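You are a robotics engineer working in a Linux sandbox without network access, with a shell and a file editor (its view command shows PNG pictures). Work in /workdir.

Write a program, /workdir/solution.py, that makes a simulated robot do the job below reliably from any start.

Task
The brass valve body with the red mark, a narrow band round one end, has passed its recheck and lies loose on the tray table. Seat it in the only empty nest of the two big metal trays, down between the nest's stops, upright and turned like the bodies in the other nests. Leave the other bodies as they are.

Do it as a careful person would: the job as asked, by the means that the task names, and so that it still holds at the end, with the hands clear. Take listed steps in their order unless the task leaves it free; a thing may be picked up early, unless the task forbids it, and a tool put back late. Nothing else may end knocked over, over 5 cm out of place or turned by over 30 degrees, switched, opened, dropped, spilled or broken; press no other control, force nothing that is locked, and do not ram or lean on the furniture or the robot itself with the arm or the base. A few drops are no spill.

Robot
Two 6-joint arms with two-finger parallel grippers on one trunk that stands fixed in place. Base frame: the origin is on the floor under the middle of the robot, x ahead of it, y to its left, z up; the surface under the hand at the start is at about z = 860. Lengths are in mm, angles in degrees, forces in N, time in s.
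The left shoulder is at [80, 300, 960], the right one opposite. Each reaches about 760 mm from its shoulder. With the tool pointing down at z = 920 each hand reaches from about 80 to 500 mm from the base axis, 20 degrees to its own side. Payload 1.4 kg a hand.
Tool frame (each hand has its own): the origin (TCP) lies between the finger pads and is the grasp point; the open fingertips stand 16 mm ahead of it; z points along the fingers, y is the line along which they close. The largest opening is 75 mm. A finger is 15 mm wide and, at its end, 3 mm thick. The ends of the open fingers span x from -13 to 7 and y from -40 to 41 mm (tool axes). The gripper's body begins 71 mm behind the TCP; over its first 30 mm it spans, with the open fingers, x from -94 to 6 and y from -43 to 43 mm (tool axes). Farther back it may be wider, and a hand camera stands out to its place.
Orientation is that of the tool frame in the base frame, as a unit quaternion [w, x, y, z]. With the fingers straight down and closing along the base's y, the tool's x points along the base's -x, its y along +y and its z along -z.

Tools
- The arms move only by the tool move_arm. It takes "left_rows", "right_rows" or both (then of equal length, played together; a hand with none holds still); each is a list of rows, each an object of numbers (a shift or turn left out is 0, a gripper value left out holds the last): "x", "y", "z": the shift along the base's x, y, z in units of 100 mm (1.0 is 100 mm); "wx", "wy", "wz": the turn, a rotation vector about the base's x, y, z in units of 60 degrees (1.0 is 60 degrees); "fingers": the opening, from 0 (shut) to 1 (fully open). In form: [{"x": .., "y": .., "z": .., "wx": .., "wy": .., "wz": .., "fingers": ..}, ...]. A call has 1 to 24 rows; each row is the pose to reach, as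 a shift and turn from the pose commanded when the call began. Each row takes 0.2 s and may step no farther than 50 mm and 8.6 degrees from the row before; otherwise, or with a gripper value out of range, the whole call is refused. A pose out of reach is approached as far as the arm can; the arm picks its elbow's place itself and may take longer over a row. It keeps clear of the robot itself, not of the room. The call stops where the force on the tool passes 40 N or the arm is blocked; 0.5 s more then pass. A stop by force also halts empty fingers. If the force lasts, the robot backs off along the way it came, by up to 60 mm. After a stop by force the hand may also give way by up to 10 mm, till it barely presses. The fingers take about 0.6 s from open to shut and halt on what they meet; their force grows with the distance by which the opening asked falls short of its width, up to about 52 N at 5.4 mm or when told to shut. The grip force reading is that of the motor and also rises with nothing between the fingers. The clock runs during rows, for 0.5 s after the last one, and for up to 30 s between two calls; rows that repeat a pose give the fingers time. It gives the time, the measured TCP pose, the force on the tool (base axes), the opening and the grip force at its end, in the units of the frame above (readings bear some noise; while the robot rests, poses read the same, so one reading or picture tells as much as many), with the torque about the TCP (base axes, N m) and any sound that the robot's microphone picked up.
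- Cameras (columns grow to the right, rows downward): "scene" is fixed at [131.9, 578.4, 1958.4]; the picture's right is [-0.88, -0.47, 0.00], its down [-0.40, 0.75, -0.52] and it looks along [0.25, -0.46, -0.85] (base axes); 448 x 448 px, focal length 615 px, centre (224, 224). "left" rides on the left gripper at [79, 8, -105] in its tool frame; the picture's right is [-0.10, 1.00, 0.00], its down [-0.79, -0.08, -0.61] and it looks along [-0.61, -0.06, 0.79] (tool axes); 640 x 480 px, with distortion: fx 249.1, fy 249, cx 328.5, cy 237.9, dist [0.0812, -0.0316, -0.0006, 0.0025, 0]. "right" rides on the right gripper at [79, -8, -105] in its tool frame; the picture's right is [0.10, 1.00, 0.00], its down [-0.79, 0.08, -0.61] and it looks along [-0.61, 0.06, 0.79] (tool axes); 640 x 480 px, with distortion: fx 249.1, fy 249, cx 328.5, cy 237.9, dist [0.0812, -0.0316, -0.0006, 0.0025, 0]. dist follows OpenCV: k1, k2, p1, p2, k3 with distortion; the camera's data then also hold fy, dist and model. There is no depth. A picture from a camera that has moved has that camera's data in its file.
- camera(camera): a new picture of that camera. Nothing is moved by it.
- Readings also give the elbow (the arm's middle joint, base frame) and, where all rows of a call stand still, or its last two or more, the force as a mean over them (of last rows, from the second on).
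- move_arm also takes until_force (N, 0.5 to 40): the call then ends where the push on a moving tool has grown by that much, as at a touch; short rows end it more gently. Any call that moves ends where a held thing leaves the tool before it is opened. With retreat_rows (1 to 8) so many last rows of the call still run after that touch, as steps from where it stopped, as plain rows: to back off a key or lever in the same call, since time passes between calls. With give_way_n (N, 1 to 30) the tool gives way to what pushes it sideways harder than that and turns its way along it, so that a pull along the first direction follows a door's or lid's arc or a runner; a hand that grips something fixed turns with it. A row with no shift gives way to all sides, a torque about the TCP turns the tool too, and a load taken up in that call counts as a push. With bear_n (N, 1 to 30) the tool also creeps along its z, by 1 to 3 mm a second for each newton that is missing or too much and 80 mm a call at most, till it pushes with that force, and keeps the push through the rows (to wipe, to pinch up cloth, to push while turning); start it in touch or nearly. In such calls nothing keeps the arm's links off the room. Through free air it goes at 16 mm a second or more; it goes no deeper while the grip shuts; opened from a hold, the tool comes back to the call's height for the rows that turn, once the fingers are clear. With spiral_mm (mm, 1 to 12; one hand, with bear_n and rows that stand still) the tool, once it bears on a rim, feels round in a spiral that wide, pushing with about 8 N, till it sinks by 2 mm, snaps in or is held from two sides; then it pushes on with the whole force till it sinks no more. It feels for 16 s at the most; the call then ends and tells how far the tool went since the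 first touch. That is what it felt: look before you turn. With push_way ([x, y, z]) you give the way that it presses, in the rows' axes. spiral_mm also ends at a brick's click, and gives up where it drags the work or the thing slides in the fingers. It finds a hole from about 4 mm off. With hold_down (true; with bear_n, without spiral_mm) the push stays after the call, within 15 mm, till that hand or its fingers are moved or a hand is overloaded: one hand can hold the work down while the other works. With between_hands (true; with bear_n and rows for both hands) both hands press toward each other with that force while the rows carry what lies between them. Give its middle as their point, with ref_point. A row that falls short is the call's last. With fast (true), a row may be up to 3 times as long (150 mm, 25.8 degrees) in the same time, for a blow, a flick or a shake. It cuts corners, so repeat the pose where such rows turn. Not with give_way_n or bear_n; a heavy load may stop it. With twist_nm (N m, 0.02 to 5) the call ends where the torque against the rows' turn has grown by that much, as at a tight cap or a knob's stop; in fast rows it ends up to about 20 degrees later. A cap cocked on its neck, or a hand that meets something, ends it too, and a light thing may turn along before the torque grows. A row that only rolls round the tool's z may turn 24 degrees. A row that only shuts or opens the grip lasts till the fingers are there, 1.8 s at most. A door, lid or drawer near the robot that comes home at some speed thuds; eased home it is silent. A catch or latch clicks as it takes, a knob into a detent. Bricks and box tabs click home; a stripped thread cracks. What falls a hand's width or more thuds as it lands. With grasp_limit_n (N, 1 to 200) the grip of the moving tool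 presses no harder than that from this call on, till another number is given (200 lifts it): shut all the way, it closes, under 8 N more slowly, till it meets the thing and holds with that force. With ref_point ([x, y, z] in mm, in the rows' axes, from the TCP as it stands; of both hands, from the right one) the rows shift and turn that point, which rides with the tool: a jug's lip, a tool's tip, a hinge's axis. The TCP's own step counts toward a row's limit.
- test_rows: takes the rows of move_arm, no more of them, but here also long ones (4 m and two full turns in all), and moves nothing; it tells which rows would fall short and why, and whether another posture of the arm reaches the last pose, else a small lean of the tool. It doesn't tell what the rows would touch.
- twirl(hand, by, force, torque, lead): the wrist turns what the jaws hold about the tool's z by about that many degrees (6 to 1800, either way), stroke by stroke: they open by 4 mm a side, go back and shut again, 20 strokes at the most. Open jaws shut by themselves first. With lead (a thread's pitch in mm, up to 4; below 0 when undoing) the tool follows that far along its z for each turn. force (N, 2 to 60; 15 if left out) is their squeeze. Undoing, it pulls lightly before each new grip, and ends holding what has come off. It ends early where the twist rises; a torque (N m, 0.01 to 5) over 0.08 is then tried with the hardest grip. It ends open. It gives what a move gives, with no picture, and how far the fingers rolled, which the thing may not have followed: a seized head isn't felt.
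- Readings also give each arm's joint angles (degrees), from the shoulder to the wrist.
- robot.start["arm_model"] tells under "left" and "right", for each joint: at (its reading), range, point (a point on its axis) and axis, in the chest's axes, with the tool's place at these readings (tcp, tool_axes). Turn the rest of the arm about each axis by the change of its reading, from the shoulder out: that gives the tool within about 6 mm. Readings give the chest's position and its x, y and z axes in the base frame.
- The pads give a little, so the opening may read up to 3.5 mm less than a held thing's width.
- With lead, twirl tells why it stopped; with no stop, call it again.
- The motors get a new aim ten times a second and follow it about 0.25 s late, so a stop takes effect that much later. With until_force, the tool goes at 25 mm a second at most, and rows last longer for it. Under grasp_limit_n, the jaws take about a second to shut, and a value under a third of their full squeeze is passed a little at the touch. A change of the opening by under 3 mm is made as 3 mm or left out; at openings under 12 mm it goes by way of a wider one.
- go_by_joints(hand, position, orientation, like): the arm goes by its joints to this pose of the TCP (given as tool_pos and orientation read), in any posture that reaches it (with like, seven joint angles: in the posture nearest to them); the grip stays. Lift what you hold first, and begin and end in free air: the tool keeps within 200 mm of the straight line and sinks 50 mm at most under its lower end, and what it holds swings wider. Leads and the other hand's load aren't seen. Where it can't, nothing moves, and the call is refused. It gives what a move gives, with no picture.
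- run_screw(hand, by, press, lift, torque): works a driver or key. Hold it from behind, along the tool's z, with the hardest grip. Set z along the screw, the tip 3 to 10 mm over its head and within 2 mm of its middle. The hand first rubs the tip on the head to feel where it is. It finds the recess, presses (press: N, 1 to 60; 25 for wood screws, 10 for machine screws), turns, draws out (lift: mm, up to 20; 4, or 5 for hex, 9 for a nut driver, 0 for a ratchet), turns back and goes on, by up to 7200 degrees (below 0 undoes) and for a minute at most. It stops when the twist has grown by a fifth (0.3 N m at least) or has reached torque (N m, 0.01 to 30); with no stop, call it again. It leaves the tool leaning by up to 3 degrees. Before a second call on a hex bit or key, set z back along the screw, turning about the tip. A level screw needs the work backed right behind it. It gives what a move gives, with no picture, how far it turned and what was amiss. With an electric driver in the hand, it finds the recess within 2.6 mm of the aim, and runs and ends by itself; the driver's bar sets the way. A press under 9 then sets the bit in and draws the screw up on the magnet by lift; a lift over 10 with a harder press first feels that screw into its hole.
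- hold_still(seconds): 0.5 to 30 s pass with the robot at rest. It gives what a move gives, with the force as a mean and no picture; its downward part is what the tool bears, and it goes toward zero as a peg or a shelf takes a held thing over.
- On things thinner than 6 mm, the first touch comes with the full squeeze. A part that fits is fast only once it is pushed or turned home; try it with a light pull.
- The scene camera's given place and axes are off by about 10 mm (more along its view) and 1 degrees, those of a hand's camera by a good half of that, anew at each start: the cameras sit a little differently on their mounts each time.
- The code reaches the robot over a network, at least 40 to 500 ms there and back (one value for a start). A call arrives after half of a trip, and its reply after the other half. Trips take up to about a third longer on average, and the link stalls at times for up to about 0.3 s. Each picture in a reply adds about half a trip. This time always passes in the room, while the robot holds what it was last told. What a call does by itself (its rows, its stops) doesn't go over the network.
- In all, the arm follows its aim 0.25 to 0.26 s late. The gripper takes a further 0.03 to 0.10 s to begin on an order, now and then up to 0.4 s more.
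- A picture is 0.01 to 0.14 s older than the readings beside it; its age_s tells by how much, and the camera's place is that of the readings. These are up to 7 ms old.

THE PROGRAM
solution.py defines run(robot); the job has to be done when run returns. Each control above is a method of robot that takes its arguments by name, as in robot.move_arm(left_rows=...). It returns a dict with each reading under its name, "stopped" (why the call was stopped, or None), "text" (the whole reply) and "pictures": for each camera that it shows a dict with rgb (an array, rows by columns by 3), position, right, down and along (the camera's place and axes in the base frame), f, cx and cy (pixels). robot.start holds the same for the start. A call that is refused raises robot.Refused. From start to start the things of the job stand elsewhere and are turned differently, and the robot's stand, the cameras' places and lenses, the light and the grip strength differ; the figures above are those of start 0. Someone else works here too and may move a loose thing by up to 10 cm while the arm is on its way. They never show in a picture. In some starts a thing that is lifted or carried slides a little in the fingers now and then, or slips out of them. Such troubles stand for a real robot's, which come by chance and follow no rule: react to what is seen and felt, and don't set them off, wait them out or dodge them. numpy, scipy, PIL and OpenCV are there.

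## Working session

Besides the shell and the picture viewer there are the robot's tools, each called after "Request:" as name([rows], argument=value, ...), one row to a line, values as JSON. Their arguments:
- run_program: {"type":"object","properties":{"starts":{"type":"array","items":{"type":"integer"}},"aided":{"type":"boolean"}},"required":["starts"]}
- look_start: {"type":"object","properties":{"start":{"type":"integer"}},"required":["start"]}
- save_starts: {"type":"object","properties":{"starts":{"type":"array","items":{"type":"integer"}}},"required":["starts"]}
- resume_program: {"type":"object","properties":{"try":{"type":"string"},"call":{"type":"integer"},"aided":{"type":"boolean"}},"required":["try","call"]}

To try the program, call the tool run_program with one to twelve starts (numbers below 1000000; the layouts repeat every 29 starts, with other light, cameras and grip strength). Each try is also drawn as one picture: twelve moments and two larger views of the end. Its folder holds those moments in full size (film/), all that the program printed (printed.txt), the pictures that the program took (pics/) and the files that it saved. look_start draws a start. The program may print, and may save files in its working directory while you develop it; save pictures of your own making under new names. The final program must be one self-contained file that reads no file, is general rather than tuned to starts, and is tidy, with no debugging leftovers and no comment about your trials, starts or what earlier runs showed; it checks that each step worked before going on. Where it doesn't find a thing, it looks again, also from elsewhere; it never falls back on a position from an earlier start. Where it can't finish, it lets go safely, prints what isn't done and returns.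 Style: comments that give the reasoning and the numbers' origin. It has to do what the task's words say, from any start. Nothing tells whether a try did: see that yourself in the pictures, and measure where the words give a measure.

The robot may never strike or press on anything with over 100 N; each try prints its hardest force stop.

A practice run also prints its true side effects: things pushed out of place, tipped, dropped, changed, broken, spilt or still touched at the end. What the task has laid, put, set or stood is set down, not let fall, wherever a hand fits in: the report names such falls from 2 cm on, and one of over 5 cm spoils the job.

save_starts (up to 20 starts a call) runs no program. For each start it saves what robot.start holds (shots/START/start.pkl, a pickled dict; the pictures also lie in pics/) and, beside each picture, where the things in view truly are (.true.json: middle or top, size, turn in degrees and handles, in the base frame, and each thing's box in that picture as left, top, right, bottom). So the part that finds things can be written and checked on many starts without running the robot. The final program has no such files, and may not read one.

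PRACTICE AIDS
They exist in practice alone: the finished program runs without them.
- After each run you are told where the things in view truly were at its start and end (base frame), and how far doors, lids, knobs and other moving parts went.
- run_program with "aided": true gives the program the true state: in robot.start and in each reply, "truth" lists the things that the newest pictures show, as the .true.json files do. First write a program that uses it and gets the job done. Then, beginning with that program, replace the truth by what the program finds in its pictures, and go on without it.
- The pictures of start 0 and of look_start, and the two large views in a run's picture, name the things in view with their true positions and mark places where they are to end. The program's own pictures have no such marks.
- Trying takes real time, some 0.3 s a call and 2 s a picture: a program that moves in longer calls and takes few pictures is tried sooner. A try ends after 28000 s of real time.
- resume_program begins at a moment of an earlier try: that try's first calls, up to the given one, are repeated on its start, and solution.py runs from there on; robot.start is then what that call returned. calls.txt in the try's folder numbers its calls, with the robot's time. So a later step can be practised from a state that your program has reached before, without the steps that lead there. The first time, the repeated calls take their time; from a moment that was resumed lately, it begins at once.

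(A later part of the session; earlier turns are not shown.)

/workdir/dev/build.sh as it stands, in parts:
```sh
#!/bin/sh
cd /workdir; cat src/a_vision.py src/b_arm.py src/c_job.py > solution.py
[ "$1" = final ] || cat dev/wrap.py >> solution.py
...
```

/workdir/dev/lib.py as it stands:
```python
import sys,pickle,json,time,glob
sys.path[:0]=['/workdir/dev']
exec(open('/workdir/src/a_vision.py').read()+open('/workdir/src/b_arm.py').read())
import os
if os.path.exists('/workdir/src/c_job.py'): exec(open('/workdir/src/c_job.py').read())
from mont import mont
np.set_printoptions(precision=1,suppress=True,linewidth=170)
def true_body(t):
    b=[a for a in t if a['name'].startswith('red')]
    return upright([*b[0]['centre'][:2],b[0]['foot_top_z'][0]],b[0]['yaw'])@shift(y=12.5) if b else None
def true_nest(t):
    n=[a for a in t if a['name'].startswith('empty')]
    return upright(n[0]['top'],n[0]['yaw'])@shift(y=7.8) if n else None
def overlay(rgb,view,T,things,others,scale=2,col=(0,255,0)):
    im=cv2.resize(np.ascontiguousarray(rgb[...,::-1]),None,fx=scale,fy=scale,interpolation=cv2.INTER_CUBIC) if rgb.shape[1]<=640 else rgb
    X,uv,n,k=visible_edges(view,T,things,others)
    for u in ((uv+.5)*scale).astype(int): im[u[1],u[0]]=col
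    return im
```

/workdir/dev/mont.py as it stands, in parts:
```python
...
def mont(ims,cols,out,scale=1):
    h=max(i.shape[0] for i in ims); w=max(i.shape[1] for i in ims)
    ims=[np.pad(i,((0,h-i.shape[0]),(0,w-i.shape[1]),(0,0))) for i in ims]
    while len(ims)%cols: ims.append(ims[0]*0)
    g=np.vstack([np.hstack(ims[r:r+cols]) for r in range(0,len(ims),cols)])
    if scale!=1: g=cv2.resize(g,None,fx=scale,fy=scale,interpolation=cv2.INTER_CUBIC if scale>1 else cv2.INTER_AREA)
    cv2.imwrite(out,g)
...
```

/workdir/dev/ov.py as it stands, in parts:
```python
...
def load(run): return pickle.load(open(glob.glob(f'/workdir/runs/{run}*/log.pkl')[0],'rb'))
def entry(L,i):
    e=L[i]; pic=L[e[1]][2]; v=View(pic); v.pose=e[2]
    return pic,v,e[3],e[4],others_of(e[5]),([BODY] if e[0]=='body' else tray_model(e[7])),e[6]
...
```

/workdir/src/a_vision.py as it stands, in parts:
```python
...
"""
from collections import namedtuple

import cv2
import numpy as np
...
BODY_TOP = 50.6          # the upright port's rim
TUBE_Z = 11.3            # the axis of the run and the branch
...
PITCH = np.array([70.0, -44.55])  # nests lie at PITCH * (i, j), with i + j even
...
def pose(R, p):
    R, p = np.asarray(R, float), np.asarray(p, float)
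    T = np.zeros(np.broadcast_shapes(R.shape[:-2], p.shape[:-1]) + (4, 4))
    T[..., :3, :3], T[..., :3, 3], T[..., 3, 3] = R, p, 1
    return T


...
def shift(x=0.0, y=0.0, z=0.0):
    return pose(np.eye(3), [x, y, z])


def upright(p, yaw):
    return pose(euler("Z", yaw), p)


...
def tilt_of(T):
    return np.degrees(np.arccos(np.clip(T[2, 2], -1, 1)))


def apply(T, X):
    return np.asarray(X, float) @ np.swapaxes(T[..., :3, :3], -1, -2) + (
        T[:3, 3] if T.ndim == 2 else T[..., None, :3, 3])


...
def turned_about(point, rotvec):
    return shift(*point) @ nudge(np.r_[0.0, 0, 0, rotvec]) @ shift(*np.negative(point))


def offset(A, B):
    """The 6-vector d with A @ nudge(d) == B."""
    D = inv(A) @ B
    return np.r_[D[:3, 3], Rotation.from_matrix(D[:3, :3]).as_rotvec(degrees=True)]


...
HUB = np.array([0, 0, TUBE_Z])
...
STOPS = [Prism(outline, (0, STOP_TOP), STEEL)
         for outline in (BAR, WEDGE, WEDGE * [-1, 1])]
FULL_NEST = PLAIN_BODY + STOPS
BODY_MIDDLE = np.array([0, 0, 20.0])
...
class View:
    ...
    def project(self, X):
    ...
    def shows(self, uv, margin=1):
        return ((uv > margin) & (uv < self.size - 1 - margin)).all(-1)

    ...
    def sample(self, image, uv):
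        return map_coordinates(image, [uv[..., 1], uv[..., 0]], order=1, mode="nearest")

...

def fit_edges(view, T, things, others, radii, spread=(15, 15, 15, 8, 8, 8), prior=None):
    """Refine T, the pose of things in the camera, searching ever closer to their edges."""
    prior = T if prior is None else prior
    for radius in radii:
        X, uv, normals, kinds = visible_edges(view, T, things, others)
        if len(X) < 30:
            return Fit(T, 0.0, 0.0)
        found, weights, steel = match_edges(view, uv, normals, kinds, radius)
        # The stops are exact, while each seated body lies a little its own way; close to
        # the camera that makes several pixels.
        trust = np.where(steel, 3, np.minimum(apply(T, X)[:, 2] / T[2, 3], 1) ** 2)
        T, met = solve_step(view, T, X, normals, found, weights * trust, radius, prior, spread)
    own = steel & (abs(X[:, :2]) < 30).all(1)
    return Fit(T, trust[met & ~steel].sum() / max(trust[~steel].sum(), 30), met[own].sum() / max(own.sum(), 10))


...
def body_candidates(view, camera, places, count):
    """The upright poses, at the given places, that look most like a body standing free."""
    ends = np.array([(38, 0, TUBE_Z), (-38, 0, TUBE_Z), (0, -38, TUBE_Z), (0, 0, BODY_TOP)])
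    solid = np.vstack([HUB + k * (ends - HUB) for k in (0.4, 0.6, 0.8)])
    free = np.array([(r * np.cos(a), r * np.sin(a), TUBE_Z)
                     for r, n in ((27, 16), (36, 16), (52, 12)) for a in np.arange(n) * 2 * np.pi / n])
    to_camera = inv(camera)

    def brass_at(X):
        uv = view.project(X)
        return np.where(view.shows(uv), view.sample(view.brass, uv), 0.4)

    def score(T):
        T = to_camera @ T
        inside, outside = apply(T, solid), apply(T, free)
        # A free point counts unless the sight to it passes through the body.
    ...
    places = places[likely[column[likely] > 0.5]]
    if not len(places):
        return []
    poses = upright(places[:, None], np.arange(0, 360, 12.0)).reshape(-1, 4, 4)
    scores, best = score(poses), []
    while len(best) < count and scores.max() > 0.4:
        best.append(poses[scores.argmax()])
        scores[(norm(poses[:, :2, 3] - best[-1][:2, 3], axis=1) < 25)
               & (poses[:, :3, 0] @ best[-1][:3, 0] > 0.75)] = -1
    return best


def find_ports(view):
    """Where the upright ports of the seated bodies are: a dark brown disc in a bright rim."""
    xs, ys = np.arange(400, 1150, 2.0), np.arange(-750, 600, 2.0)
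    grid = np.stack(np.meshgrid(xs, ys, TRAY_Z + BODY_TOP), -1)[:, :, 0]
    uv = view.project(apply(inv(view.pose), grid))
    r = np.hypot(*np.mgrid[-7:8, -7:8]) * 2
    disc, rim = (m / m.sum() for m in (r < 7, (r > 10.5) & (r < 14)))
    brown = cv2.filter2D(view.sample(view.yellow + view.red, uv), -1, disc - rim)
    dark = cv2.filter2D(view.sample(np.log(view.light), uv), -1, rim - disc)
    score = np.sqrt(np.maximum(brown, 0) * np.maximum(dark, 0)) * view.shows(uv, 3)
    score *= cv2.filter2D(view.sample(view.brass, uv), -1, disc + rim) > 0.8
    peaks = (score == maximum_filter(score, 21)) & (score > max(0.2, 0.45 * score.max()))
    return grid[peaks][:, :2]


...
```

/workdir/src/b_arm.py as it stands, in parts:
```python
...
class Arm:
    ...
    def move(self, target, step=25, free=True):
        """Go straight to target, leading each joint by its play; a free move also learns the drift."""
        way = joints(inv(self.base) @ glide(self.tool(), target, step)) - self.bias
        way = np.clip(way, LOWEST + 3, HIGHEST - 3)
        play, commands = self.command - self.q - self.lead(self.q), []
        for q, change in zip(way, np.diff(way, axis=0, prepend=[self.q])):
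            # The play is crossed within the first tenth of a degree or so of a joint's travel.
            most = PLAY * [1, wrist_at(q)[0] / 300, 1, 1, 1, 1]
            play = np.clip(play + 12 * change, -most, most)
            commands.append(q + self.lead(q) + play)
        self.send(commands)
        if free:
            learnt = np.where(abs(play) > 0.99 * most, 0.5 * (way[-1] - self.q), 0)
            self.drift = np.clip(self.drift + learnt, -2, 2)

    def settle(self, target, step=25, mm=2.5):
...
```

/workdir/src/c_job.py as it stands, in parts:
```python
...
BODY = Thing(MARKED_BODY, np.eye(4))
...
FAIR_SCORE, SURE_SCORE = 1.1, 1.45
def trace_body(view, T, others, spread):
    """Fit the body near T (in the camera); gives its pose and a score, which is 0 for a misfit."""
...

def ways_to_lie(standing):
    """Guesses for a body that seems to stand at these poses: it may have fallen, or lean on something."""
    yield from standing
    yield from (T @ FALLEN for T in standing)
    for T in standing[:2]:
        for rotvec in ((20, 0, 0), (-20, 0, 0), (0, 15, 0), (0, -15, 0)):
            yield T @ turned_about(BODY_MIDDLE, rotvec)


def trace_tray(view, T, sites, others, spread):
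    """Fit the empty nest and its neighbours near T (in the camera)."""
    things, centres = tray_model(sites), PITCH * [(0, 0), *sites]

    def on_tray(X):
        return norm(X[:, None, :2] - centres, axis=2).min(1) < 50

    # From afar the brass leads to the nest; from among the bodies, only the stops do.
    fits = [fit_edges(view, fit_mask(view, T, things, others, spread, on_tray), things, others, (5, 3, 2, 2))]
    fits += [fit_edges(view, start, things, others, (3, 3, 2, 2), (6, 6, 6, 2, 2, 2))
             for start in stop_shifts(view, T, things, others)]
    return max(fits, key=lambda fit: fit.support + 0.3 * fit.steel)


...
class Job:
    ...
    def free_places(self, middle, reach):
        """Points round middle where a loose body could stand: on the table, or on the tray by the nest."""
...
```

View /workdir/dev/a.png

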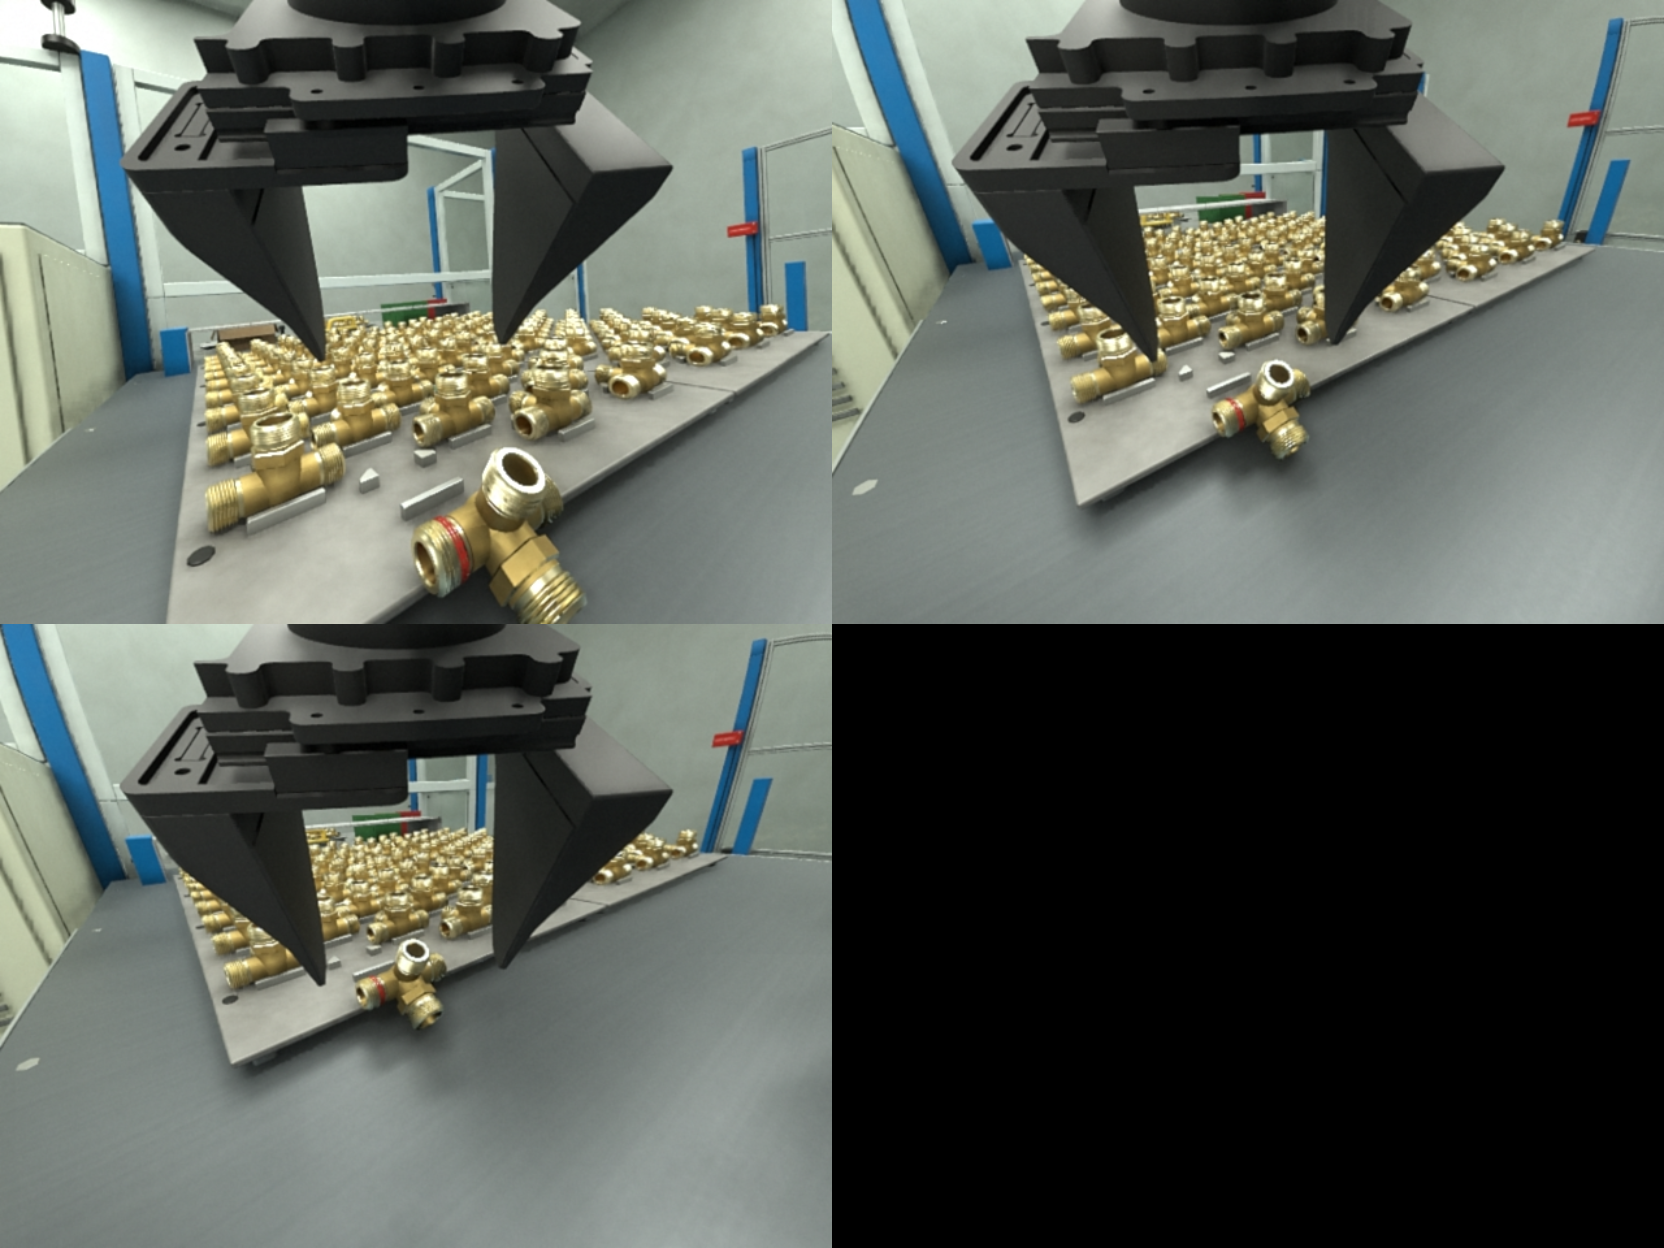

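```bash
cd /workdir; grep -n "DROP" runs/015_start21/trace.txt; n=$(grep -n "DROP" runs/015_start21/trace.txt | cut -d: -f1); sed -n "$((n-3)),$((n+45))p" runs/015_start21/trace.txt | cut -c1-260
```

```text
47:DROP 45 -1.0518833982094717
  calib [ 0.   0.9 -1.3 -0.5  0.8  0.1] mount [-3.6  1.2 -5.3  1.   0.  -0.1] seen [642.5  56.  880.2] 90.5 tilt 0.2
  HOLD [ 1.1 -0.1 38. ] [-148.2    0.    51.7] in nest [ -2.  110.3  18.8  -3.    2.6  -0.3]
  move l [596.4  57.4 937.8] [-57.7  54.8] err [0.9 0.7 1.2] 0.6 q [-17.  41.  58.  34.  31.  26.] drift [ 0.1  0.1 -0.2  0.1  0.1  0.1] w 27.7 F [-12.3, 2.5, -4.2] 
DROP 45 -1.0518833982094717
TEXT left hand out of reach, approached as far as the arm can row 1 (row 1: the arm can't take that pose from this posture; short by 0.0 mm and 3.0 degrees)
  bear 0.0 [597.7  58.1 939.4] [-57.1  -1.   52.5]
  fingers 1 75.0 0.1 [597.6  58.1 939.2]
  move l [584.8  77.9 970.6] [-57.   52.6] err [ 3.6 -1.6 -3.1] 2.4 q [-16.  41.  49.  50.  31.  27.] drift [ 0.2 -1.5  2.  -2.   0.4  0.2] w 75.0 F [1.3, -1.8, -1.8] 
  move l [493.5 102.6 990. ] [-24.5  30. ] err [4.7 0.2 2.5] 1.2 q [-24.  29.  54.  68.   0.  -1.] drift [-0.1 -2.   2.  -2.  -0.1  0.4] w 75.0 F [1.2, -0.9, -1.9] 
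#pic 36 call 31 left ([592.0, 67.0, 909.0], 91.0, 15)
  body 37 score 1.55 sup 0.7 band 0.74 moved [  8.3  -1.6  -0.1 -13.8   0.5  -5.3] at [594.3  60.4 879.9] 90.7 tilt 14
PLAN body [584.2  60.2 878.7] 91 left turn 250 lean 52 nest
  move l [551.8  75.3 989.9] [-19.3  40. ] err [ 2.9 -0.2  7.6] 1.1 q [-25.  35.  48.  59.  -4.  -5.] drift [-0.4 -2.   2.  -2.  -0.6  0.6] w 75.0 F [-10.9, 4.9, -5.3] 
#pic 39 call 33 left ([592.0, 67.0, 909.0], 91.0, 15)
  body 40 score 1.47 sup 0.67 band 0.78 moved [-1.4 -1.3 -0.7 -0.6  0.1  0.8] at [595.7  59.  879.6] 91.5 tilt 14
PLAN body [585.2  58.9 878.3] 91 left turn 250 lean 52 nest
  move l [582.6  59.8 950.7] [-18.5  52. ] err [ 1.9 -1.8  8. ] 0.6 q [-26.  33.  66.  30.  -6.  -5.] drift [-0.4 -2.   2.  -2.  -0.9  0.7] w 75.0 F [-0.2, 0.9, 2.3] 
  move l [582.6  59.8 950.7] [-18.5  52. ] err [ 1.4 -1.5  9.1] 0.4 q [-26.  33.  66.  30.  -6.  -5.] drift [-0.4 -2.   2.  -2.  -1.   0.9] w 75.0 F [3.5, -1.7, 0.1] 
  move l [582.6  59.8 950.7] [-18.5  52. ] err [ 2.2 -0.6  9.4] 0.4 q [-26.  33.  66.  30.  -7.  -5.] drift [-0.5 -2.   2.  -2.  -1.1  1.1] w 75.0 F [8.5, -4.7, 2.2] 
  move l [582.6  59.8 950.7] [-18.5  52. ] err [ 1.8 -1.1 10.6] 0.3 q [-26.  33.  66.  30.  -7.  -5.] drift [-0.5 -2.   2.  -2.  -1.   1. ] w 75.0 F [9.3, -4.2, 0.4] 
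#pic 45 call 38 left ([592.0, 67.0, 909.0], 91.0, 15)
  body 46 score 1.25 sup 0.66 band 0.83 moved [-1.1 -0.2  2.6 -0.2  0.3  0.2] at [595.4  57.9 882.2] 91.6 tilt 15
  move l [582.   58.9 923.2] [-18.4  52. ] err [ 1.7 -1.3  9.3] 0.3 q [-26.  34.  71.  24.  -7.  -5.] drift [-0.4 -1.9  2.  -2.  -1.   1.1] w 75.0 F [-0.3, 0.7, 2.8] 
  move l [582.   58.9 923.2] [-18.4  52. ] err [2.6 0.5 8. ] 0.2 q [-26.  34.  71.  24.  -7.  -5.] drift [-0.5 -1.8  2.  -2.  -1.   1. ] w 75.0 F [0.8, -0.8, 3.0] 
  move l [582.   58.9 923.2] [-18.4  52. ] err [ 2.2 -1.1  7. ] 0.1 q [-26.  34.  71.  24.  -7.  -5.] drift [-0.5 -1.8  2.  -2.  -1.   1. ] w 75.0 F [0.3, 0.8, 1.6] 
  move l [582.   58.9 923.2] [-18.4  52. ] err [ 2.4 -0.3  8.7] 0.1 q [-26.  34.  70.  25.  -7.  -5.] drift [-0.6 -1.8  2.  -2.  -1.1  0.9] w 75.0 F [1.1, -0.5, 0.1] 
#pic 51 call 43 left ([592.0, 67.0, 909.0], 91.0, 15)
  body 52 score 1.44 sup 0.63 band 0.85 moved [ 1.5 -0.5 -0.2  0.1 -0.1  0.2] at [595.8  59.4 882. ] 91.8 tilt 15
  move l [582.6  60.3 923.1] [-18.2  52. ] err [ 1.4 -2.6  9.6] 0.2 q [-26.  34.  70.  25.  -7.  -5.] drift [-0.5 -1.8  2.  -2.  -1.   1.1] w 75.0 F [3.4, -1.0, 1.3] 
  move l [582.6  60.3 923.1] [-18.2  52. ] err [ 3.1 -0.5  9. ] 0.3 q [-26.  34.  71.  24.  -7.  -5.] drift [-0.5 -1.8  2.  -2.  -0.9  1. ] w 75.0 F [-3.4, 1.5, 1.7] 
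  move l [582.6  60.3 923.1] [-18.2  52. ] err [ 1.7 -2.9  8.8] 0.3 q [-26.  34.  71.  24.  -7.  -5.] drift [-0.4 -1.8  2.  -2.  -0.9  1. ] w 75.0 F [7.1, -2.9, 0.4] 
  move l [582.6  60.3 923.1] [-18.2  52. ] err [ 2.2 -0.   6.2] 0.2 q [-26.  34.  71.  24.  -7.  -5.] drift [-0.5 -1.8  2.  -2.  -0.9  1. ] w 75.0 F [0.5, 0.1, 1.6] 
#pic 57 call 48 left ([592.0, 67.0, 909.0], 91.0, 15)
  body 58 score 1.44 sup 0.61 band 0.85 moved [ 1.  -0.3 -0.6  0.  -0.1  0.2] at [596.3  60.4 881.6] 92.0 tilt 15
  move l [583.   61.3 922.6] [-18.  52.] err [ 1.3 -2.   8.6] 0.2 q [-26.  34.  71.  25.  -7.  -5.] drift [-0.4 -1.8  2.  -2.  -1.   1.1] w 75.0 F [4.7, -1.6, 0.0] 
  move l [583.   61.3 922.6] [-18.  52.] err [2.8 0.1 8.3] 0.2 q [-26.  34.  71.  24.  -7.  -5.] drift [-0.5 -1.8  2.  -2.  -1.   0.9] w 75.0 F [1.4, -0.2, 0.4] 
  move l [583.   61.3 922.6] [-18.  52.] err [ 1.9 -1.1  7.8] 0.3 q [-26.  34.  71.  24.  -7.  -5.] drift [-0.5 -1.8  2.  -2.  -1.   1.1] w 75.0 F [3.2, -1.7, 2.3] 
  move l [583.   61.3 922.6] [-18.  52.] err [ 1.9 -0.2  8. ] 0.3 q [-26.  34.  70.  25.  -7.  -5.] drift [-0.5 -1.8  2.  -2.  -1.   1.1] w 75.0 F [-6.1, 3.0, 0.4] 
#pic 63 call 53 left ([592.0, 67.0, 909.0], 91.0, 15)
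  body 64 score 1.44 sup 0.61 band 0.84 moved [-1.6  0.7  0.2 -0.  -0.2  0.1] at [595.6  58.8 881.6] 92.1 tilt 15
  fingers 0 28.2 60.2 [584.5  59.6 930.8]
  bear 2.6 [586.7  58.5 937.8] [-18.1   0.2  52.3]
  move l [586.7  58.5 959.8] [-18.1  52.3] err [ 2.2 -0.3  7.2] 0.1 q [-26.  33.  64.  32.  -7.  -5.] drift [-0.5 -1.9  2.  -2.  -1.   1.1] w 28.2 F [-1.4, 0.6, -6.6] 
  move l [586.7  58.5 959.8] [-18.1  52.3] err [ 2.2 -0.9 10.8] 0.2 q [-26.  33.  63.  32.  -7.  -5.] drift [-0.5 -2.   2.  -2.  -1.1  1.1] w 28.2 F [4.6, -2.2, -1.7] 
  move l [586.7  58.5 959.8] [-18.1  52.3] err [ 2.7 -1.5 11.5] 0.4 q [-26.  33.  63.  32.  -8.  -5.] drift [-0.5 -2.   2.  -2.  -1.   1.2] w 28.2 F [5.9, -2.0, -2.3] 
  move l [586.7  58.5 959.8] [-18.1  52.3] err [ 3.1 -0.7 12. ] 0.7 q [-26.  33.  64.  32.  -7.  -5.] drift [-0.6 -2.   2.  -2.  -1.1  1.1] w 28.2 F [6.8, -4.5, -1.2] 
#pic 69 call 60 left ([597.0, 63.0, 948.0], 89.0, 15)
  held 70 sup 0.51 moved [-0.8  0.3 -0.4  2.   0.7 -1.5]
  HOLD [ 0.3 -0.2 50.1] [-108.1   -3.3   39.7] in nest 
```

```bash
cd /workdir; grep -h "STOPPED\|TEXT" runs/01[1-5]*/trace.txt | cut -c1-220 | sed 's/[0-9.-]\+/N/g' | sort | uniq -c | sort -rn | head -20
```

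```text
     58 TEXT clock: N
      8 STOPPED stopped in row N (left hand): the held thing left the tool; the commanded pose is now the measured one
      5 STOPPED stopped in row N (right hand): the held thing left the tool; the commanded pose is now the measured one
      1 TEXT left hand out of reach, approached as far as the arm can row N (row N: the arm can't take that pose from this posture; short by N mm and N degrees)
      1 STOPPED stopped in row N (right hand): the force on the tool passed its limit at N N (the readings are from after the stop); the commanded pose is now the measured one clock: N
      1 STOPPED stopped in row N (left hand): the held thing left the tool; the commanded pose is now the measured one clock: N
```

```bash
cd /workdir; for d in runs/013* runs/014* runs/015*; do python3 - "$d" <<'E'
import sys,re,numpy as np
d=sys.argv[1]
t=open(d+'/trace.txt').read()
a=np.array([[float(x) for x in m.split()] for m in re.findall(r'drift \[([^\]]*)\]',t)])
print(d[5:],len(a),abs(a).max(0))
E
done
```

```text
013_start11 32 [0.2 0.2 0.3 0.6 0.3 0.2]
013_start12 34 [0.1 0.3 0.4 0.4 0.4 0.2]
013_start14 49 [0.2 0.3 0.6 0.7 0.3 0.3]
013_start22 16 [0.2 0.2 0.5 0.4 0.1 0.1]
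013_start28 44 [0.2 0.4 0.7 0.4 0.3 0.2]
013_start8 28 [0.3 0.3 0.6 0.3 0.4 0.3]
014_start10 62 [0.2 1.3 1.1 2.  0.4 0.2]
014_start13 23 [0.3 0.3 0.5 0.6 0.2 0.4]
014_start2 46 [0.2 0.3 0.5 0.4 0.4 0.2]
014_start22 134 [0.2 0.5 1.2 0.8 0.4 0.2]
014_start3 30 [0.2 0.4 0.8 0.8 0.3 0.2]
014_start4 55 [0.2 0.4 0.5 0.5 0.3 0.3]
014_start6 100 [0.2 0.3 0.6 0.7 0.3 0.3]
014_start9 36 [0.2 0.2 0.4 0.6 0.2 0.2]
015_start15 50 [0.2 0.3 0.9 0.8 0.3 0.2]
015_start16 53 [0.2 0.3 0.6 0.6 0.3 0.3]
015_start17 60 [0.2 0.4 1.  0.9 0.4 0.3]
015_start19 89 [0.3 0.3 0.8 0.8 0.4 0.4]
015_start20 40 [0.2 0.4 0.5 1.2 0.3 0.3]
015_start21 1645 [1.1 2.  2.  2.  1.8 1.2]
```

```bash
cd /workdir; grep -n "body_candidates" src/*.py dev/*.py | cut -c1-170; grep -n "#pic" runs/014_start22/trace.txt | awk '{print $2,$5,$NF}' | tr '\n' ' ' | cut -c1-1500; grep -l "8[0-9])$" runs/*/trace.txt
```

```text
src/a_vision.py:499:def body_candidates(view, camera, places, count):
src/c_job.py:333:                for guess in body_candidates(view, view.pose, places, 1):
src/c_job.py:346:        standing = body_candidates(view, view.pose, self.free_places(point, 150), 4)
dev/t10.py:15:        c=body_candidates(v,v.pose,g,3); t1=time.time()-t
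dev/test_scene.py:14:        for x in body_candidates(v,v.pose,g,1):
4 scene 0) 6 left 0) 13 scene 0) 15 right 0) 21 right 0) 28 right 0) 35 right 0) 38 right 0) 41 right 0) 45 right 0) 51 right 0) 58 right 0) 62 right 0) 65 right 0) 76 right 0) 83 left 0) 91 left 0) 95 left 0) 98 left 0) 101 left 0) 106 left 1) 110 left 1) 122 left 0) 128 left 0) 135 left 0) 138 left 0) 141 left 0) 145 left 0) 151 left 0) 158 left 0) 161 left 0) 164 left 0) 167 left 1) 174 left 2) 186 left 0) 192 left 0) 200 left 0) 203 left 0) 206 left 1) 209 left 1) 216 left 0) 227 left 0) 233 left 0) 240 left 0) 243 left 0) 247 left 0) 253 left 0) 260 left 0) 263 left 0) 266 left 1) 269 left 82) 275 left 82) 282 left 82) 286 left 82) 292 left 82) 299 left 82) 303 left 82) 309 left 82) 316 left 82) 320 left 82) 326 left 82) 333 left 82) 337 left 82) 343 left 82) 350 left 82) 354 left 82) 360 left 82) 367 left 82) 371 left 82) 377 left 82) 384 left 82) 390 left 82) 397 left 82) 403 left 82) 410 left 82) 
runs/009_start5/trace.txt
runs/013_start22/trace.txt
runs/014_start22/trace.txt
runs/015_start15/trace.txt
runs/015_start16/trace.txt
runs/015_start19/trace.txt
```

```bash
cd /workdir; python3 - <<'E'
import re
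p='src/a_vision.py'; s=open(p).read()
old=s[s.index('def body_candidates'):s.index('    free = np.array([(r * np.cos(a)')]
new='''def body_candidates(view, places, count, lie=np.eye(4)):
    """The poses, at the given places, that look most like a body lying free in the given way."""
    ends = apply(lie, [(38, 0, TUBE_Z), (-38, 0, TUBE_Z), (0, -38, TUBE_Z), (0, 0, BODY_TOP)])
    solid = np.vstack([HUB + k * (ends - HUB) for k in (0.4, 0.6, 0.8)])
'''
s=s.replace(old,new).replace("    to_camera = inv(camera)\n","    to_camera = inv(view.pose)\n")
s=s.replace('''               & (poses[:, :3, 0] @ best[-1][:3, 0] > 0.75)] = -1
    return best''','''               & (poses[:, :3, 0] @ best[-1][:3, 0] > 0.75)] = -1
    return [T @ lie for T in best]''')
s=s.replace('''def fit_edges(view, T, things, others, radii, spread=(15, 15, 15, 8, 8, 8), prior=None):''','''def fit_edges(view, T, things, others, radii, spread=(15, 15, 15, 8, 8, 8)):''').replace("    prior = T if prior is None else prior\n","    prior = T\n")
open(p,'w').write(s)

p='src/b_arm.py'; s=open(p).read()
s=s.replace('''            learnt = np.where(abs(play) > 0.99 * most, 0.5 * (way[-1] - self.q), 0)
            self.drift = np.clip(self.drift + learnt, -2, 2)
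''','''            self.drift += np.where(abs(play) > 0.99 * most, 0.5 * (way[-1] - self.q), 0)
        # Rows count from the robot's last command.  A drift of over a degree or so means that
        # this command is not where it was thought to be.
        if abs(self.drift).max() > 1.5:
            self.command, self.drift = self.command - self.drift, np.zeros(6)
''')
open(p,'w').write(s)

p='src/c_job.py'; s=open(p).read()
old=s[s.index('def ways_to_lie'):s.index('def trace_tray')]
new='''def body_guesses(view, places):
    """Poses that the body may have: it stands, or it has fallen, or it leans on a stop or an edge."""
    standing = body_candidates(view, places, 4)
    yield from standing
    # It lies rolled by 82 degrees on the flat, and by up to 120 with its port over the tray's edge.
    for roll in (-82, -115):
        yield from body_candidates(view, places, 3, turned_about(HUB, [roll, 0, 0]))
    for T in standing[:2]:
        for rotvec in ((20, 0, 0), (-20, 0, 0), (0, 15, 0), (0, -15, 0)):
            yield T @ turned_about(BODY_MIDDLE, rotvec)


'''
s=s.replace(old,new)
s=s.replace("body_candidates(view, view.pose, places, 1)","body_candidates(view, places, 1)")
s=s.replace('''        standing = body_candidates(view, view.pose, self.free_places(point, 150), 4)
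        for guess in [*guesses, *ways_to_lie(standing)]:
''','''        for guess in chain(guesses, body_guesses(view, self.free_places(point, 150))):
''')
open(p,'w').write(s)
p='src/a_vision.py'; s=open(p).read()
s=s.replace("from collections import namedtuple\n","from collections import namedtuple\nfrom itertools import chain\n")
open(p,'w').write(s)
E
cat > dev/t30.py <<'E'
# search for the loose body in logged pictures
exec(open('/workdir/dev/ov.py').read().split("if __name__")[0])
run=sys.argv[1]; L=load(run); ims=[]
for i in map(int,sys.argv[2:]):
    j=next(k for k in range(i,len(L)) if L[k][0]=='body' and L[k][1]==i)
    pic,v,T0,T,oth,things,_=entry(L,j)
    nest=v.pose@[o for o in oth if o.parts is STOPS][0].pose
    sites=[tuple(np.round((inv(nest)@v.pose@o.pose)[:2,3]/PITCH).astype(int)) for o in oth if o.parts is FULL_NEST]
    job=Job.__new__(Job); job.nest=lambda:nest; job.sites=sites
    tb=[a for a in L[i][3] if a['name'].startswith('red')][0]
    t=time.time(); best=(0,None); out=[]
    for g in body_guesses(v,job.free_places(np.array(tb['centre'],float),150)):
        T,sc=trace_body(v,inv(v.pose)@g,oth,(10,10,10,3,3,10))
        out.append((round(tilt_of(g)),round(sc,2),round(tilt_of(v.pose@T))))
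        if sc>best[0]: best=(sc,T)
        if sc>SURE_SCORE: break
    print(i,tb['centre'],tb['tilt'],round(time.time()-t,1),' '.join('%d:%.2f>%d'%o for o in out))
    if best[1] is not None: ims.append(overlay(pic['rgb'],v,best[1],[BODY],oth,1.3)[::-1,::-1])
if ims: mont(ims,2,'/workdir/dev/a.png')
E
export OMP_NUM_THREADS=1; python3 dev/t30.py 014_start22 275 282 292 299; python3 dev/t30.py 015_start17 69 73 93 111
```

```text
275 [528.0, 10.0, 886.0] 82 2.7 0:0.00>0 0:1.13>7 0:1.08>6 0:0.00>0 82:1.46>80
282 [528.0, 10.0, 886.0] 82 3.7 0:0.00>2 0:0.00>5 0:0.00>0 0:1.00>8 82:1.46>80
292 [528.0, 10.0, 886.0] 82 2.9 0:1.10>6 0:0.00>5 0:1.13>8 0:0.00>10 82:1.45>80
299 [528.0, 10.0, 886.0] 82 15.2 0:0.00>0 0:0.00>1 0:0.00>7 0:0.00>0 82:0.00>82 82:0.00>82 82:0.00>80 115:0.00>115 115:1.13>98 115:0.00>119 20:0.00>20 20:0.00>6 15:0.00>4 15:0.00>9 20:0.00>14 20:0.00>18 15:0.00>16 15:0.00>15
69 [555.0, 7.0, 895.0] 121 12.1 0:0.00>3 0:0.00>9 0:0.80>11 0:0.83>16 82:0.00>82 82:0.95>80 82:0.00>87 115:0.00>114 115:0.76>102 115:0.00>113 20:0.00>20 20:0.00>20 15:0.00>25 15:0.00>15 20:0.00>20 20:0.91>23 15:0.00>14 15:0.00>15
73 [555.0, 7.0, 895.0] 121 8.9 0:0.00>7 0:0.00>10 0:0.00>0 0:0.00>5 82:0.00>91 82:0.00>82 82:0.00>82 115:0.00>115 115:0.00>115 115:1.05>115 20:0.00>16 20:0.00>20 15:0.00>9 15:0.00>15 20:0.76>20 20:0.00>14 15:0.00>15 15:0.85>9
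93 [555.0, 7.0, 895.0] 121 9.1 0:0.00>0 0:0.90>8 0:0.79>2 0:0.00>3 82:0.00>82 82:0.00>82 82:0.00>82 115:0.00>118 115:0.00>115 115:1.35>117 20:0.00>20 20:0.00>20 15:0.00>15 15:0.00>9 20:0.00>23 20:0.89>10 15:0.00>17 15:0.00>15Traceback (most recent call last):
  File "/workdir/dev/t30.py", line 5, in <module>
    j=next(k for k in range(i,len(L)) if L[k][0]=='body' and L[k][1]==i)
StopIteration
```

```bash
cd /workdir; export OMP_NUM_THREADS=1; cat > dev/t31.py <<'E'
exec(open('/workdir/dev/ov.py').read().split("if __name__")[0])
ims=[]
for run,i in (('014_start22',299),('015_start17',69),('015_start17',73),('014_start22',275)):
    L=load(run)
    j=next(k for k in range(i,len(L)) if L[k][0]=='body' and L[k][1]==i)
    pic,v,T0,T,oth,things,_=entry(L,j)
    im=pic['rgb'][::-1,::-1,::-1].copy()
    m=np.dstack([v.brass*255,v.brass*255,np.clip((v.red-0.3)/0.4,0,1)*255]).astype(np.uint8)[::-1,::-1]
    ims+= [im,m]
mont(ims,4,'/workdir/dev/a.png')
E
python3 dev/t31.py
```

```text
(no output)
```

View /workdir/dev/a.png

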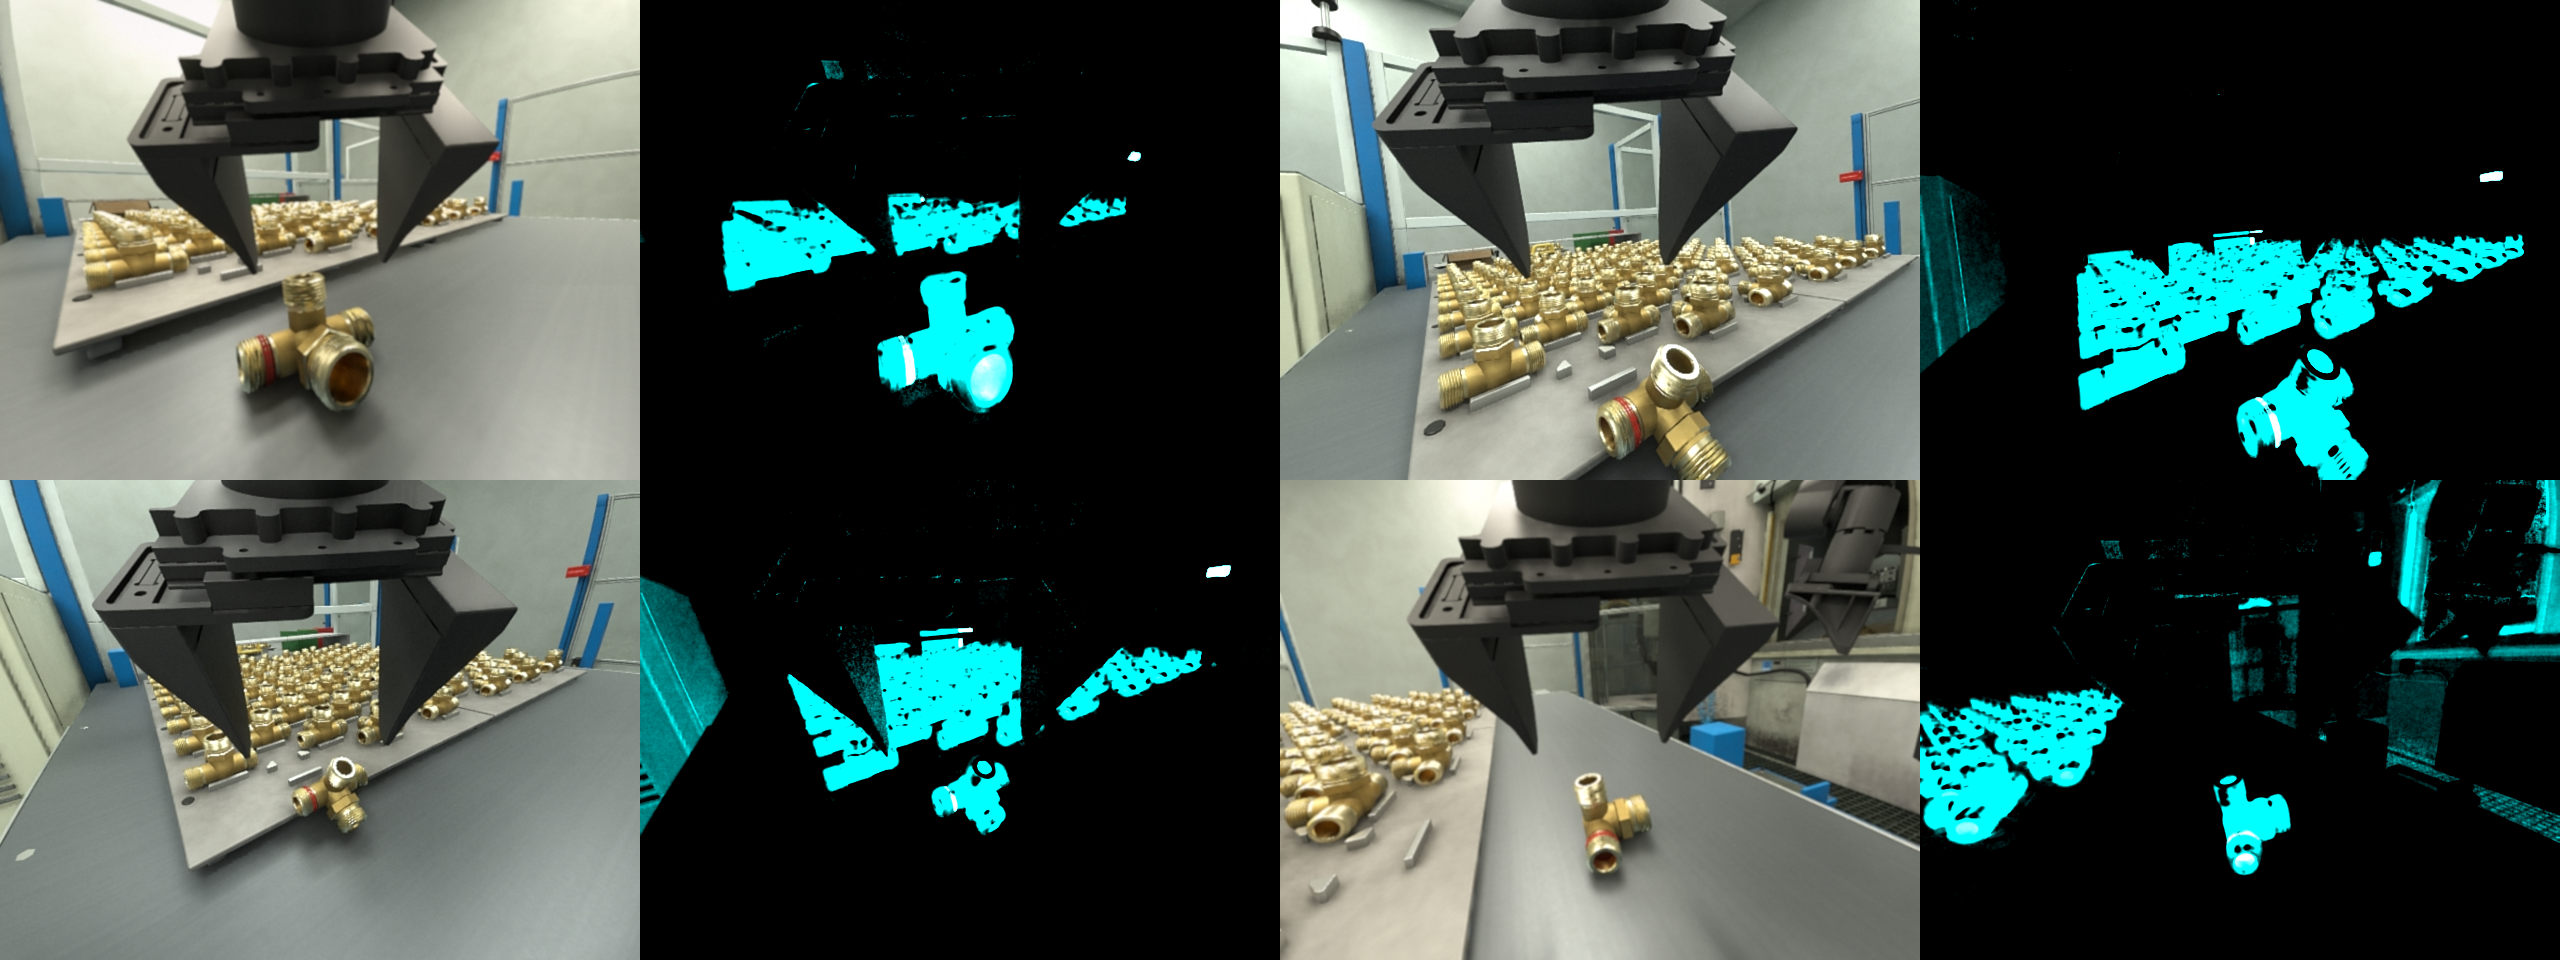

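```bash
cd /workdir; python3 - <<'E'
p='src/a_vision.py'; s=open(p).read()
old=s[s.index('def body_candidates'):s.index('def find_ports')]
open('dev/old_cand.py','w').write(old.replace('def body_candidates','def old_candidates'))
new='''def body_candidates(view, places, count, lie=np.eye(4)):
    """The poses, at the given places, that look most like the marked body lying free in the given way."""
    ends = apply(lie, [(38, 0, TUBE_Z), (-38, 0, TUBE_Z), (0, -38, TUBE_Z), (0, 0, BODY_TOP)])
    spine = HUB + np.array([0.3, 0.55, 0.8])[:, None, None] * (ends - HUB)
    band_top = [(x, 0, 2 * TUBE_Z) for x in range(23, 32, 2)]
    around = [(r * np.cos(a), r * np.sin(a), TUBE_Z) for r in (44, 54) for a in np.arange(12) * np.pi / 6]
    to_camera = inv(view.pose)

    def brass_at(X):
        uv = view.project(X)
        return np.where(view.shows(uv), view.sample(view.brass, uv), 0.4)

    def score(T):
        core, tips = apply(T, spine.reshape(-1, 3)), apply(T, ends)
        # Points beside each tube, across the line of sight: some on it and some off it.
        across = np.cross(tips - apply(T, [HUB]), tips)
        across /= norm(across, axis=-1, keepdims=True)
        inside = np.hstack([core] + [core[:, -4:] + k * across for k in (-7, 7)])
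        outside = np.hstack([apply(T, around)] + [core[:, -4:] + k * across for k in (-19, 19)])
        # A point is not expected to be bare where the sight to it passes through the body.
        sight, core = outside / norm(outside, axis=-1, keepdims=True), np.hstack([core, tips])
        clear = ((core ** 2).sum(-1)[:, None] - (sight @ core.transpose(0, 2, 1)) ** 2).min(-1) > 15.0 ** 2
        bare = (brass_at(outside) * clear).sum(1) / np.maximum(clear.sum(1), 1)
        band = view.sample(view.red, view.project(apply(T, band_top))).max(1)
        return brass_at(inside).mean(1) - 1.5 * bare + np.clip(band - 0.35, 0, 0.2)

    column = brass_at(apply(to_camera, places[:, None] + [(0, 0, z) for z in (12, 26, 40)])).mean(1)
    ring = brass_at(apply(to_camera, places[:, None] + 1.25 * np.array(around[12:]))).mean(1)
    likely = np.argsort(ring - column)[:300]
    places = places[likely[column[likely] > 0.5]]
    if not len(places):
        return []
    poses = upright(places[:, None], np.arange(0, 360, 12.0)).reshape(-1, 4, 4)
    scores, best = score(to_camera @ poses), []
    while len(best) < count and scores.max() > 0.4:
        best.append(poses[scores.argmax()])
        scores[(norm(poses[:, :2, 3] - best[-1][:2, 3], axis=1) < 25)
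               & (poses[:, :3, 0] @ best[-1][:3, 0] > 0.75)] = -1
    return [T @ lie for T in best]


'''
s=s.replace(old,new); open(p,'w').write(s)
E
export OMP_NUM_THREADS=1; python3 dev/t30.py 014_start22 275 282 292 299; python3 dev/t30.py 015_start17 69 73 93 113; cat dev/test_scene.py
```

```text
275 [528.0, 10.0, 886.0] 82 3.1 0:0.00>3 0:1.02>0 0:0.00>0 0:0.00>0 82:1.47>81
282 [528.0, 10.0, 886.0] 82 15.1 0:0.00>9 0:0.00>0 0:0.00>3 0:0.00>0 82:1.43>82 82:0.00>82 82:0.00>92 115:1.08>95 115:0.00>116 115:0.00>115 20:0.00>20 20:0.00>29 15:0.00>17 15:0.00>15 20:0.00>13 20:0.00>20 15:0.00>15 15:0.00>14
292 [528.0, 10.0, 886.0] 82 3.1 0:0.00>1 0:1.16>0 0:0.78>1 0:0.00>11 82:1.46>80
299 [528.0, 10.0, 886.0] 82 4.6 0:1.06>6 0:0.00>0 0:0.00>1 0:0.00>1 82:1.47>80
69 [555.0, 7.0, 895.0] 121 12.5 0:0.00>9 0:0.00>0 0:0.00>0 0:0.64>1 82:0.00>75 82:0.00>82 82:0.00>82 115:0.00>116 115:0.00>112 115:0.00>115 20:0.00>20 20:0.91>23 15:0.00>14 15:0.00>15 20:0.00>22 20:0.00>20 15:0.00>15 15:0.00>15
73 [555.0, 7.0, 895.0] 121 9.6 0:0.00>0 0:0.00>7 0:0.00>4 0:0.00>0 82:0.00>93 82:0.00>81 82:0.00>81 115:0.00>115 115:0.00>115 115:1.03>123 20:0.00>17 20:0.00>20 15:0.00>15 15:0.00>15 20:0.00>18 20:0.84>22 15:0.00>15 15:0.00>18
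93 [555.0, 7.0, 895.0] 121 9.2 0:0.00>2 0:0.00>0 0:0.87>9 0:0.00>16 82:0.00>86 82:0.00>90 82:1.01>82 115:0.00>115 115:1.26>115 115:0.00>107 20:0.00>20 20:0.00>23 15:0.00>15 15:0.00>15 20:0.00>19 20:0.00>19 15:0.88>22 15:0.00>15
113 [555.0, 7.0, 895.0] 121 8.4 0:0.00>0 0:0.00>0 0:0.00>2 0:0.00>0 82:0.00>88 82:0.00>82 82:0.00>70 115:0.00>115 115:1.15>120 115:0.00>111 20:0.00>20 20:0.00>20 15:0.00>11 15:0.00>15 20:0.93>21 20:0.00>20 15:0.00>15 15:0.86>19
exec(open('/workdir/dev/lib.py').read())
ids=sorted(int(p.split('/')[1]) for p in glob.glob('shots/*'))
if len(sys.argv)>1: ids=[int(a) for a in sys.argv[1:]]
for i in ids:
    s=pickle.load(open(f'shots/{i}/start.pkl','rb')); t=json.load(open(f'shots/{i}/pics/000_scene.true.json'))['things']
    t0=time.time(); v=View(s['pictures']['scene'])
    B,N=true_body(t),true_nest(t)
    if B is None or N is None: print(i,'not in view'); continue
    c=nest_candidates(v)
    g=np.stack(np.meshgrid(np.arange(50,850,5.),np.arange(-400,400,5.),TABLE_Z),-1).reshape(-1,3)
    g=g[apply(inv(N),g)[:,1]>55]
    out=[]
    for _ in range(2):
        for x in body_candidates(v,v.pose,g,1):
            out.append((x[:2,3]-B[:2,3]).round()); g=g[norm(g-x[:3,3],axis=1)>70]
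    print(i,'B',B[:2,3].round(),round(yaw_of(B)),'nest',offset(N,c[0])[[0,1,5]].round(),'body',out,round(time.time()-t0,1))
```

```bash
cd /workdir; export OMP_NUM_THREADS=1; cat > dev/t32.py <<'E'
exec(open('/workdir/dev/ov.py').read().split("if __name__")[0])
run='015_start17'; L=load(run); ims=[]
for i in (69,73,93):
    j=next(k for k in range(i,len(L)) if L[k][0]=='body' and L[k][1]==i)
    pic,v,T0,T,oth,things,_=entry(L,j)
    nest=v.pose@[o for o in oth if o.parts is STOPS][0].pose
    sites=[tuple(np.round((inv(nest)@v.pose@o.pose)[:2,3]/PITCH).astype(int)) for o in oth if o.parts is FULL_NEST]
    job=Job.__new__(Job); job.nest=lambda:nest; job.sites=sites
    tb=[a for a in L[i][3] if a['name'].startswith('red')][0]; 
    if i==69: print(tb, nest[:3,3], [a for a in L[i][3] if a['name'].startswith('empty')])
    lie=turned_about(HUB,[-115,0,0])
    for g in body_candidates(v,job.free_places(np.array(tb['centre'],float),150),3,lie):
        print(i,offset(nest,g@inv(lie)))
    for Y in (50,60):
        g=nest@shift(0,Y,0)@lie
        T,sc=trace_body(v,inv(v.pose)@g,oth,(10,10,10,3,3,10)); print('  seeded',Y,sc,offset(nest,v.pose@T@inv(lie)))
    ims.append(overlay(pic['rgb'],v,T,[BODY],oth,1.3)[::-1,::-1])
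mont(ims,2,'/workdir/dev/a.png')
E
python3 dev/t32.py
```

```text
{'name': 'red-marked valve body', 'centre': [555.0, 7.0, 895.0], 'size': [76.0, 51.0, 51.0], 'yaw': 90.0, 'tilt': 121, 'foot_top_z': [860.0, 930.0]} [625.9  14.  879.9] [{'name': 'empty tray nest', 'top': [641.0, 11.0, 880.0], 'size': [84.0, 68.0], 'yaw': 90.0}]
69 [-11.7  55.8 -20.3  -0.4  -0.1  17.8]
69 [-16.7  55.8 -20.3  -0.3  -0.2 -42.2]
69 [ -31.7   55.9  -20.4    0.    -0.5 -150.2]
  seeded 50 1.40273976710729 [-5.1 59.   0.  -4.8  0.3 -0.2]
  seeded 60 1.408517063566535 [-5.  58.9  0.  -5.5  0.3 -0.1]
73 [  0.6  60.4 -21.   -0.1  -0.2 -66. ]
73 [  0.6  60.4 -21.   -0.2   0.1 114. ]
73 [ -4.4  60.4 -21.   -0.2  -0.1  18. ]
  seeded 50 1.3690424364753624 [-5.7 59.  -4.1 -2.7  0.5 -1.1]
  seeded 60 1.3015496693764124 [-3.3 62.  -1.7 -0.4 -0.5  0.2]
93 [ -4.4  60.4 -21.   -0.2   0.1 126. ]
93 [ -9.4  55.4  -1.   -0.2  -0.1 -18. ]
93 [ -4.4  60.4 -21.   -0.1  -0.2 -66. ]
  seeded 50 1.3476890892516984 [-5.6 59.3 -3.5 -2.2 -0.2 -0.8]
  seeded 60 1.3249134937140856 [-3.9 61.7 -2.1 -0.5 -0.8  0.3]
```

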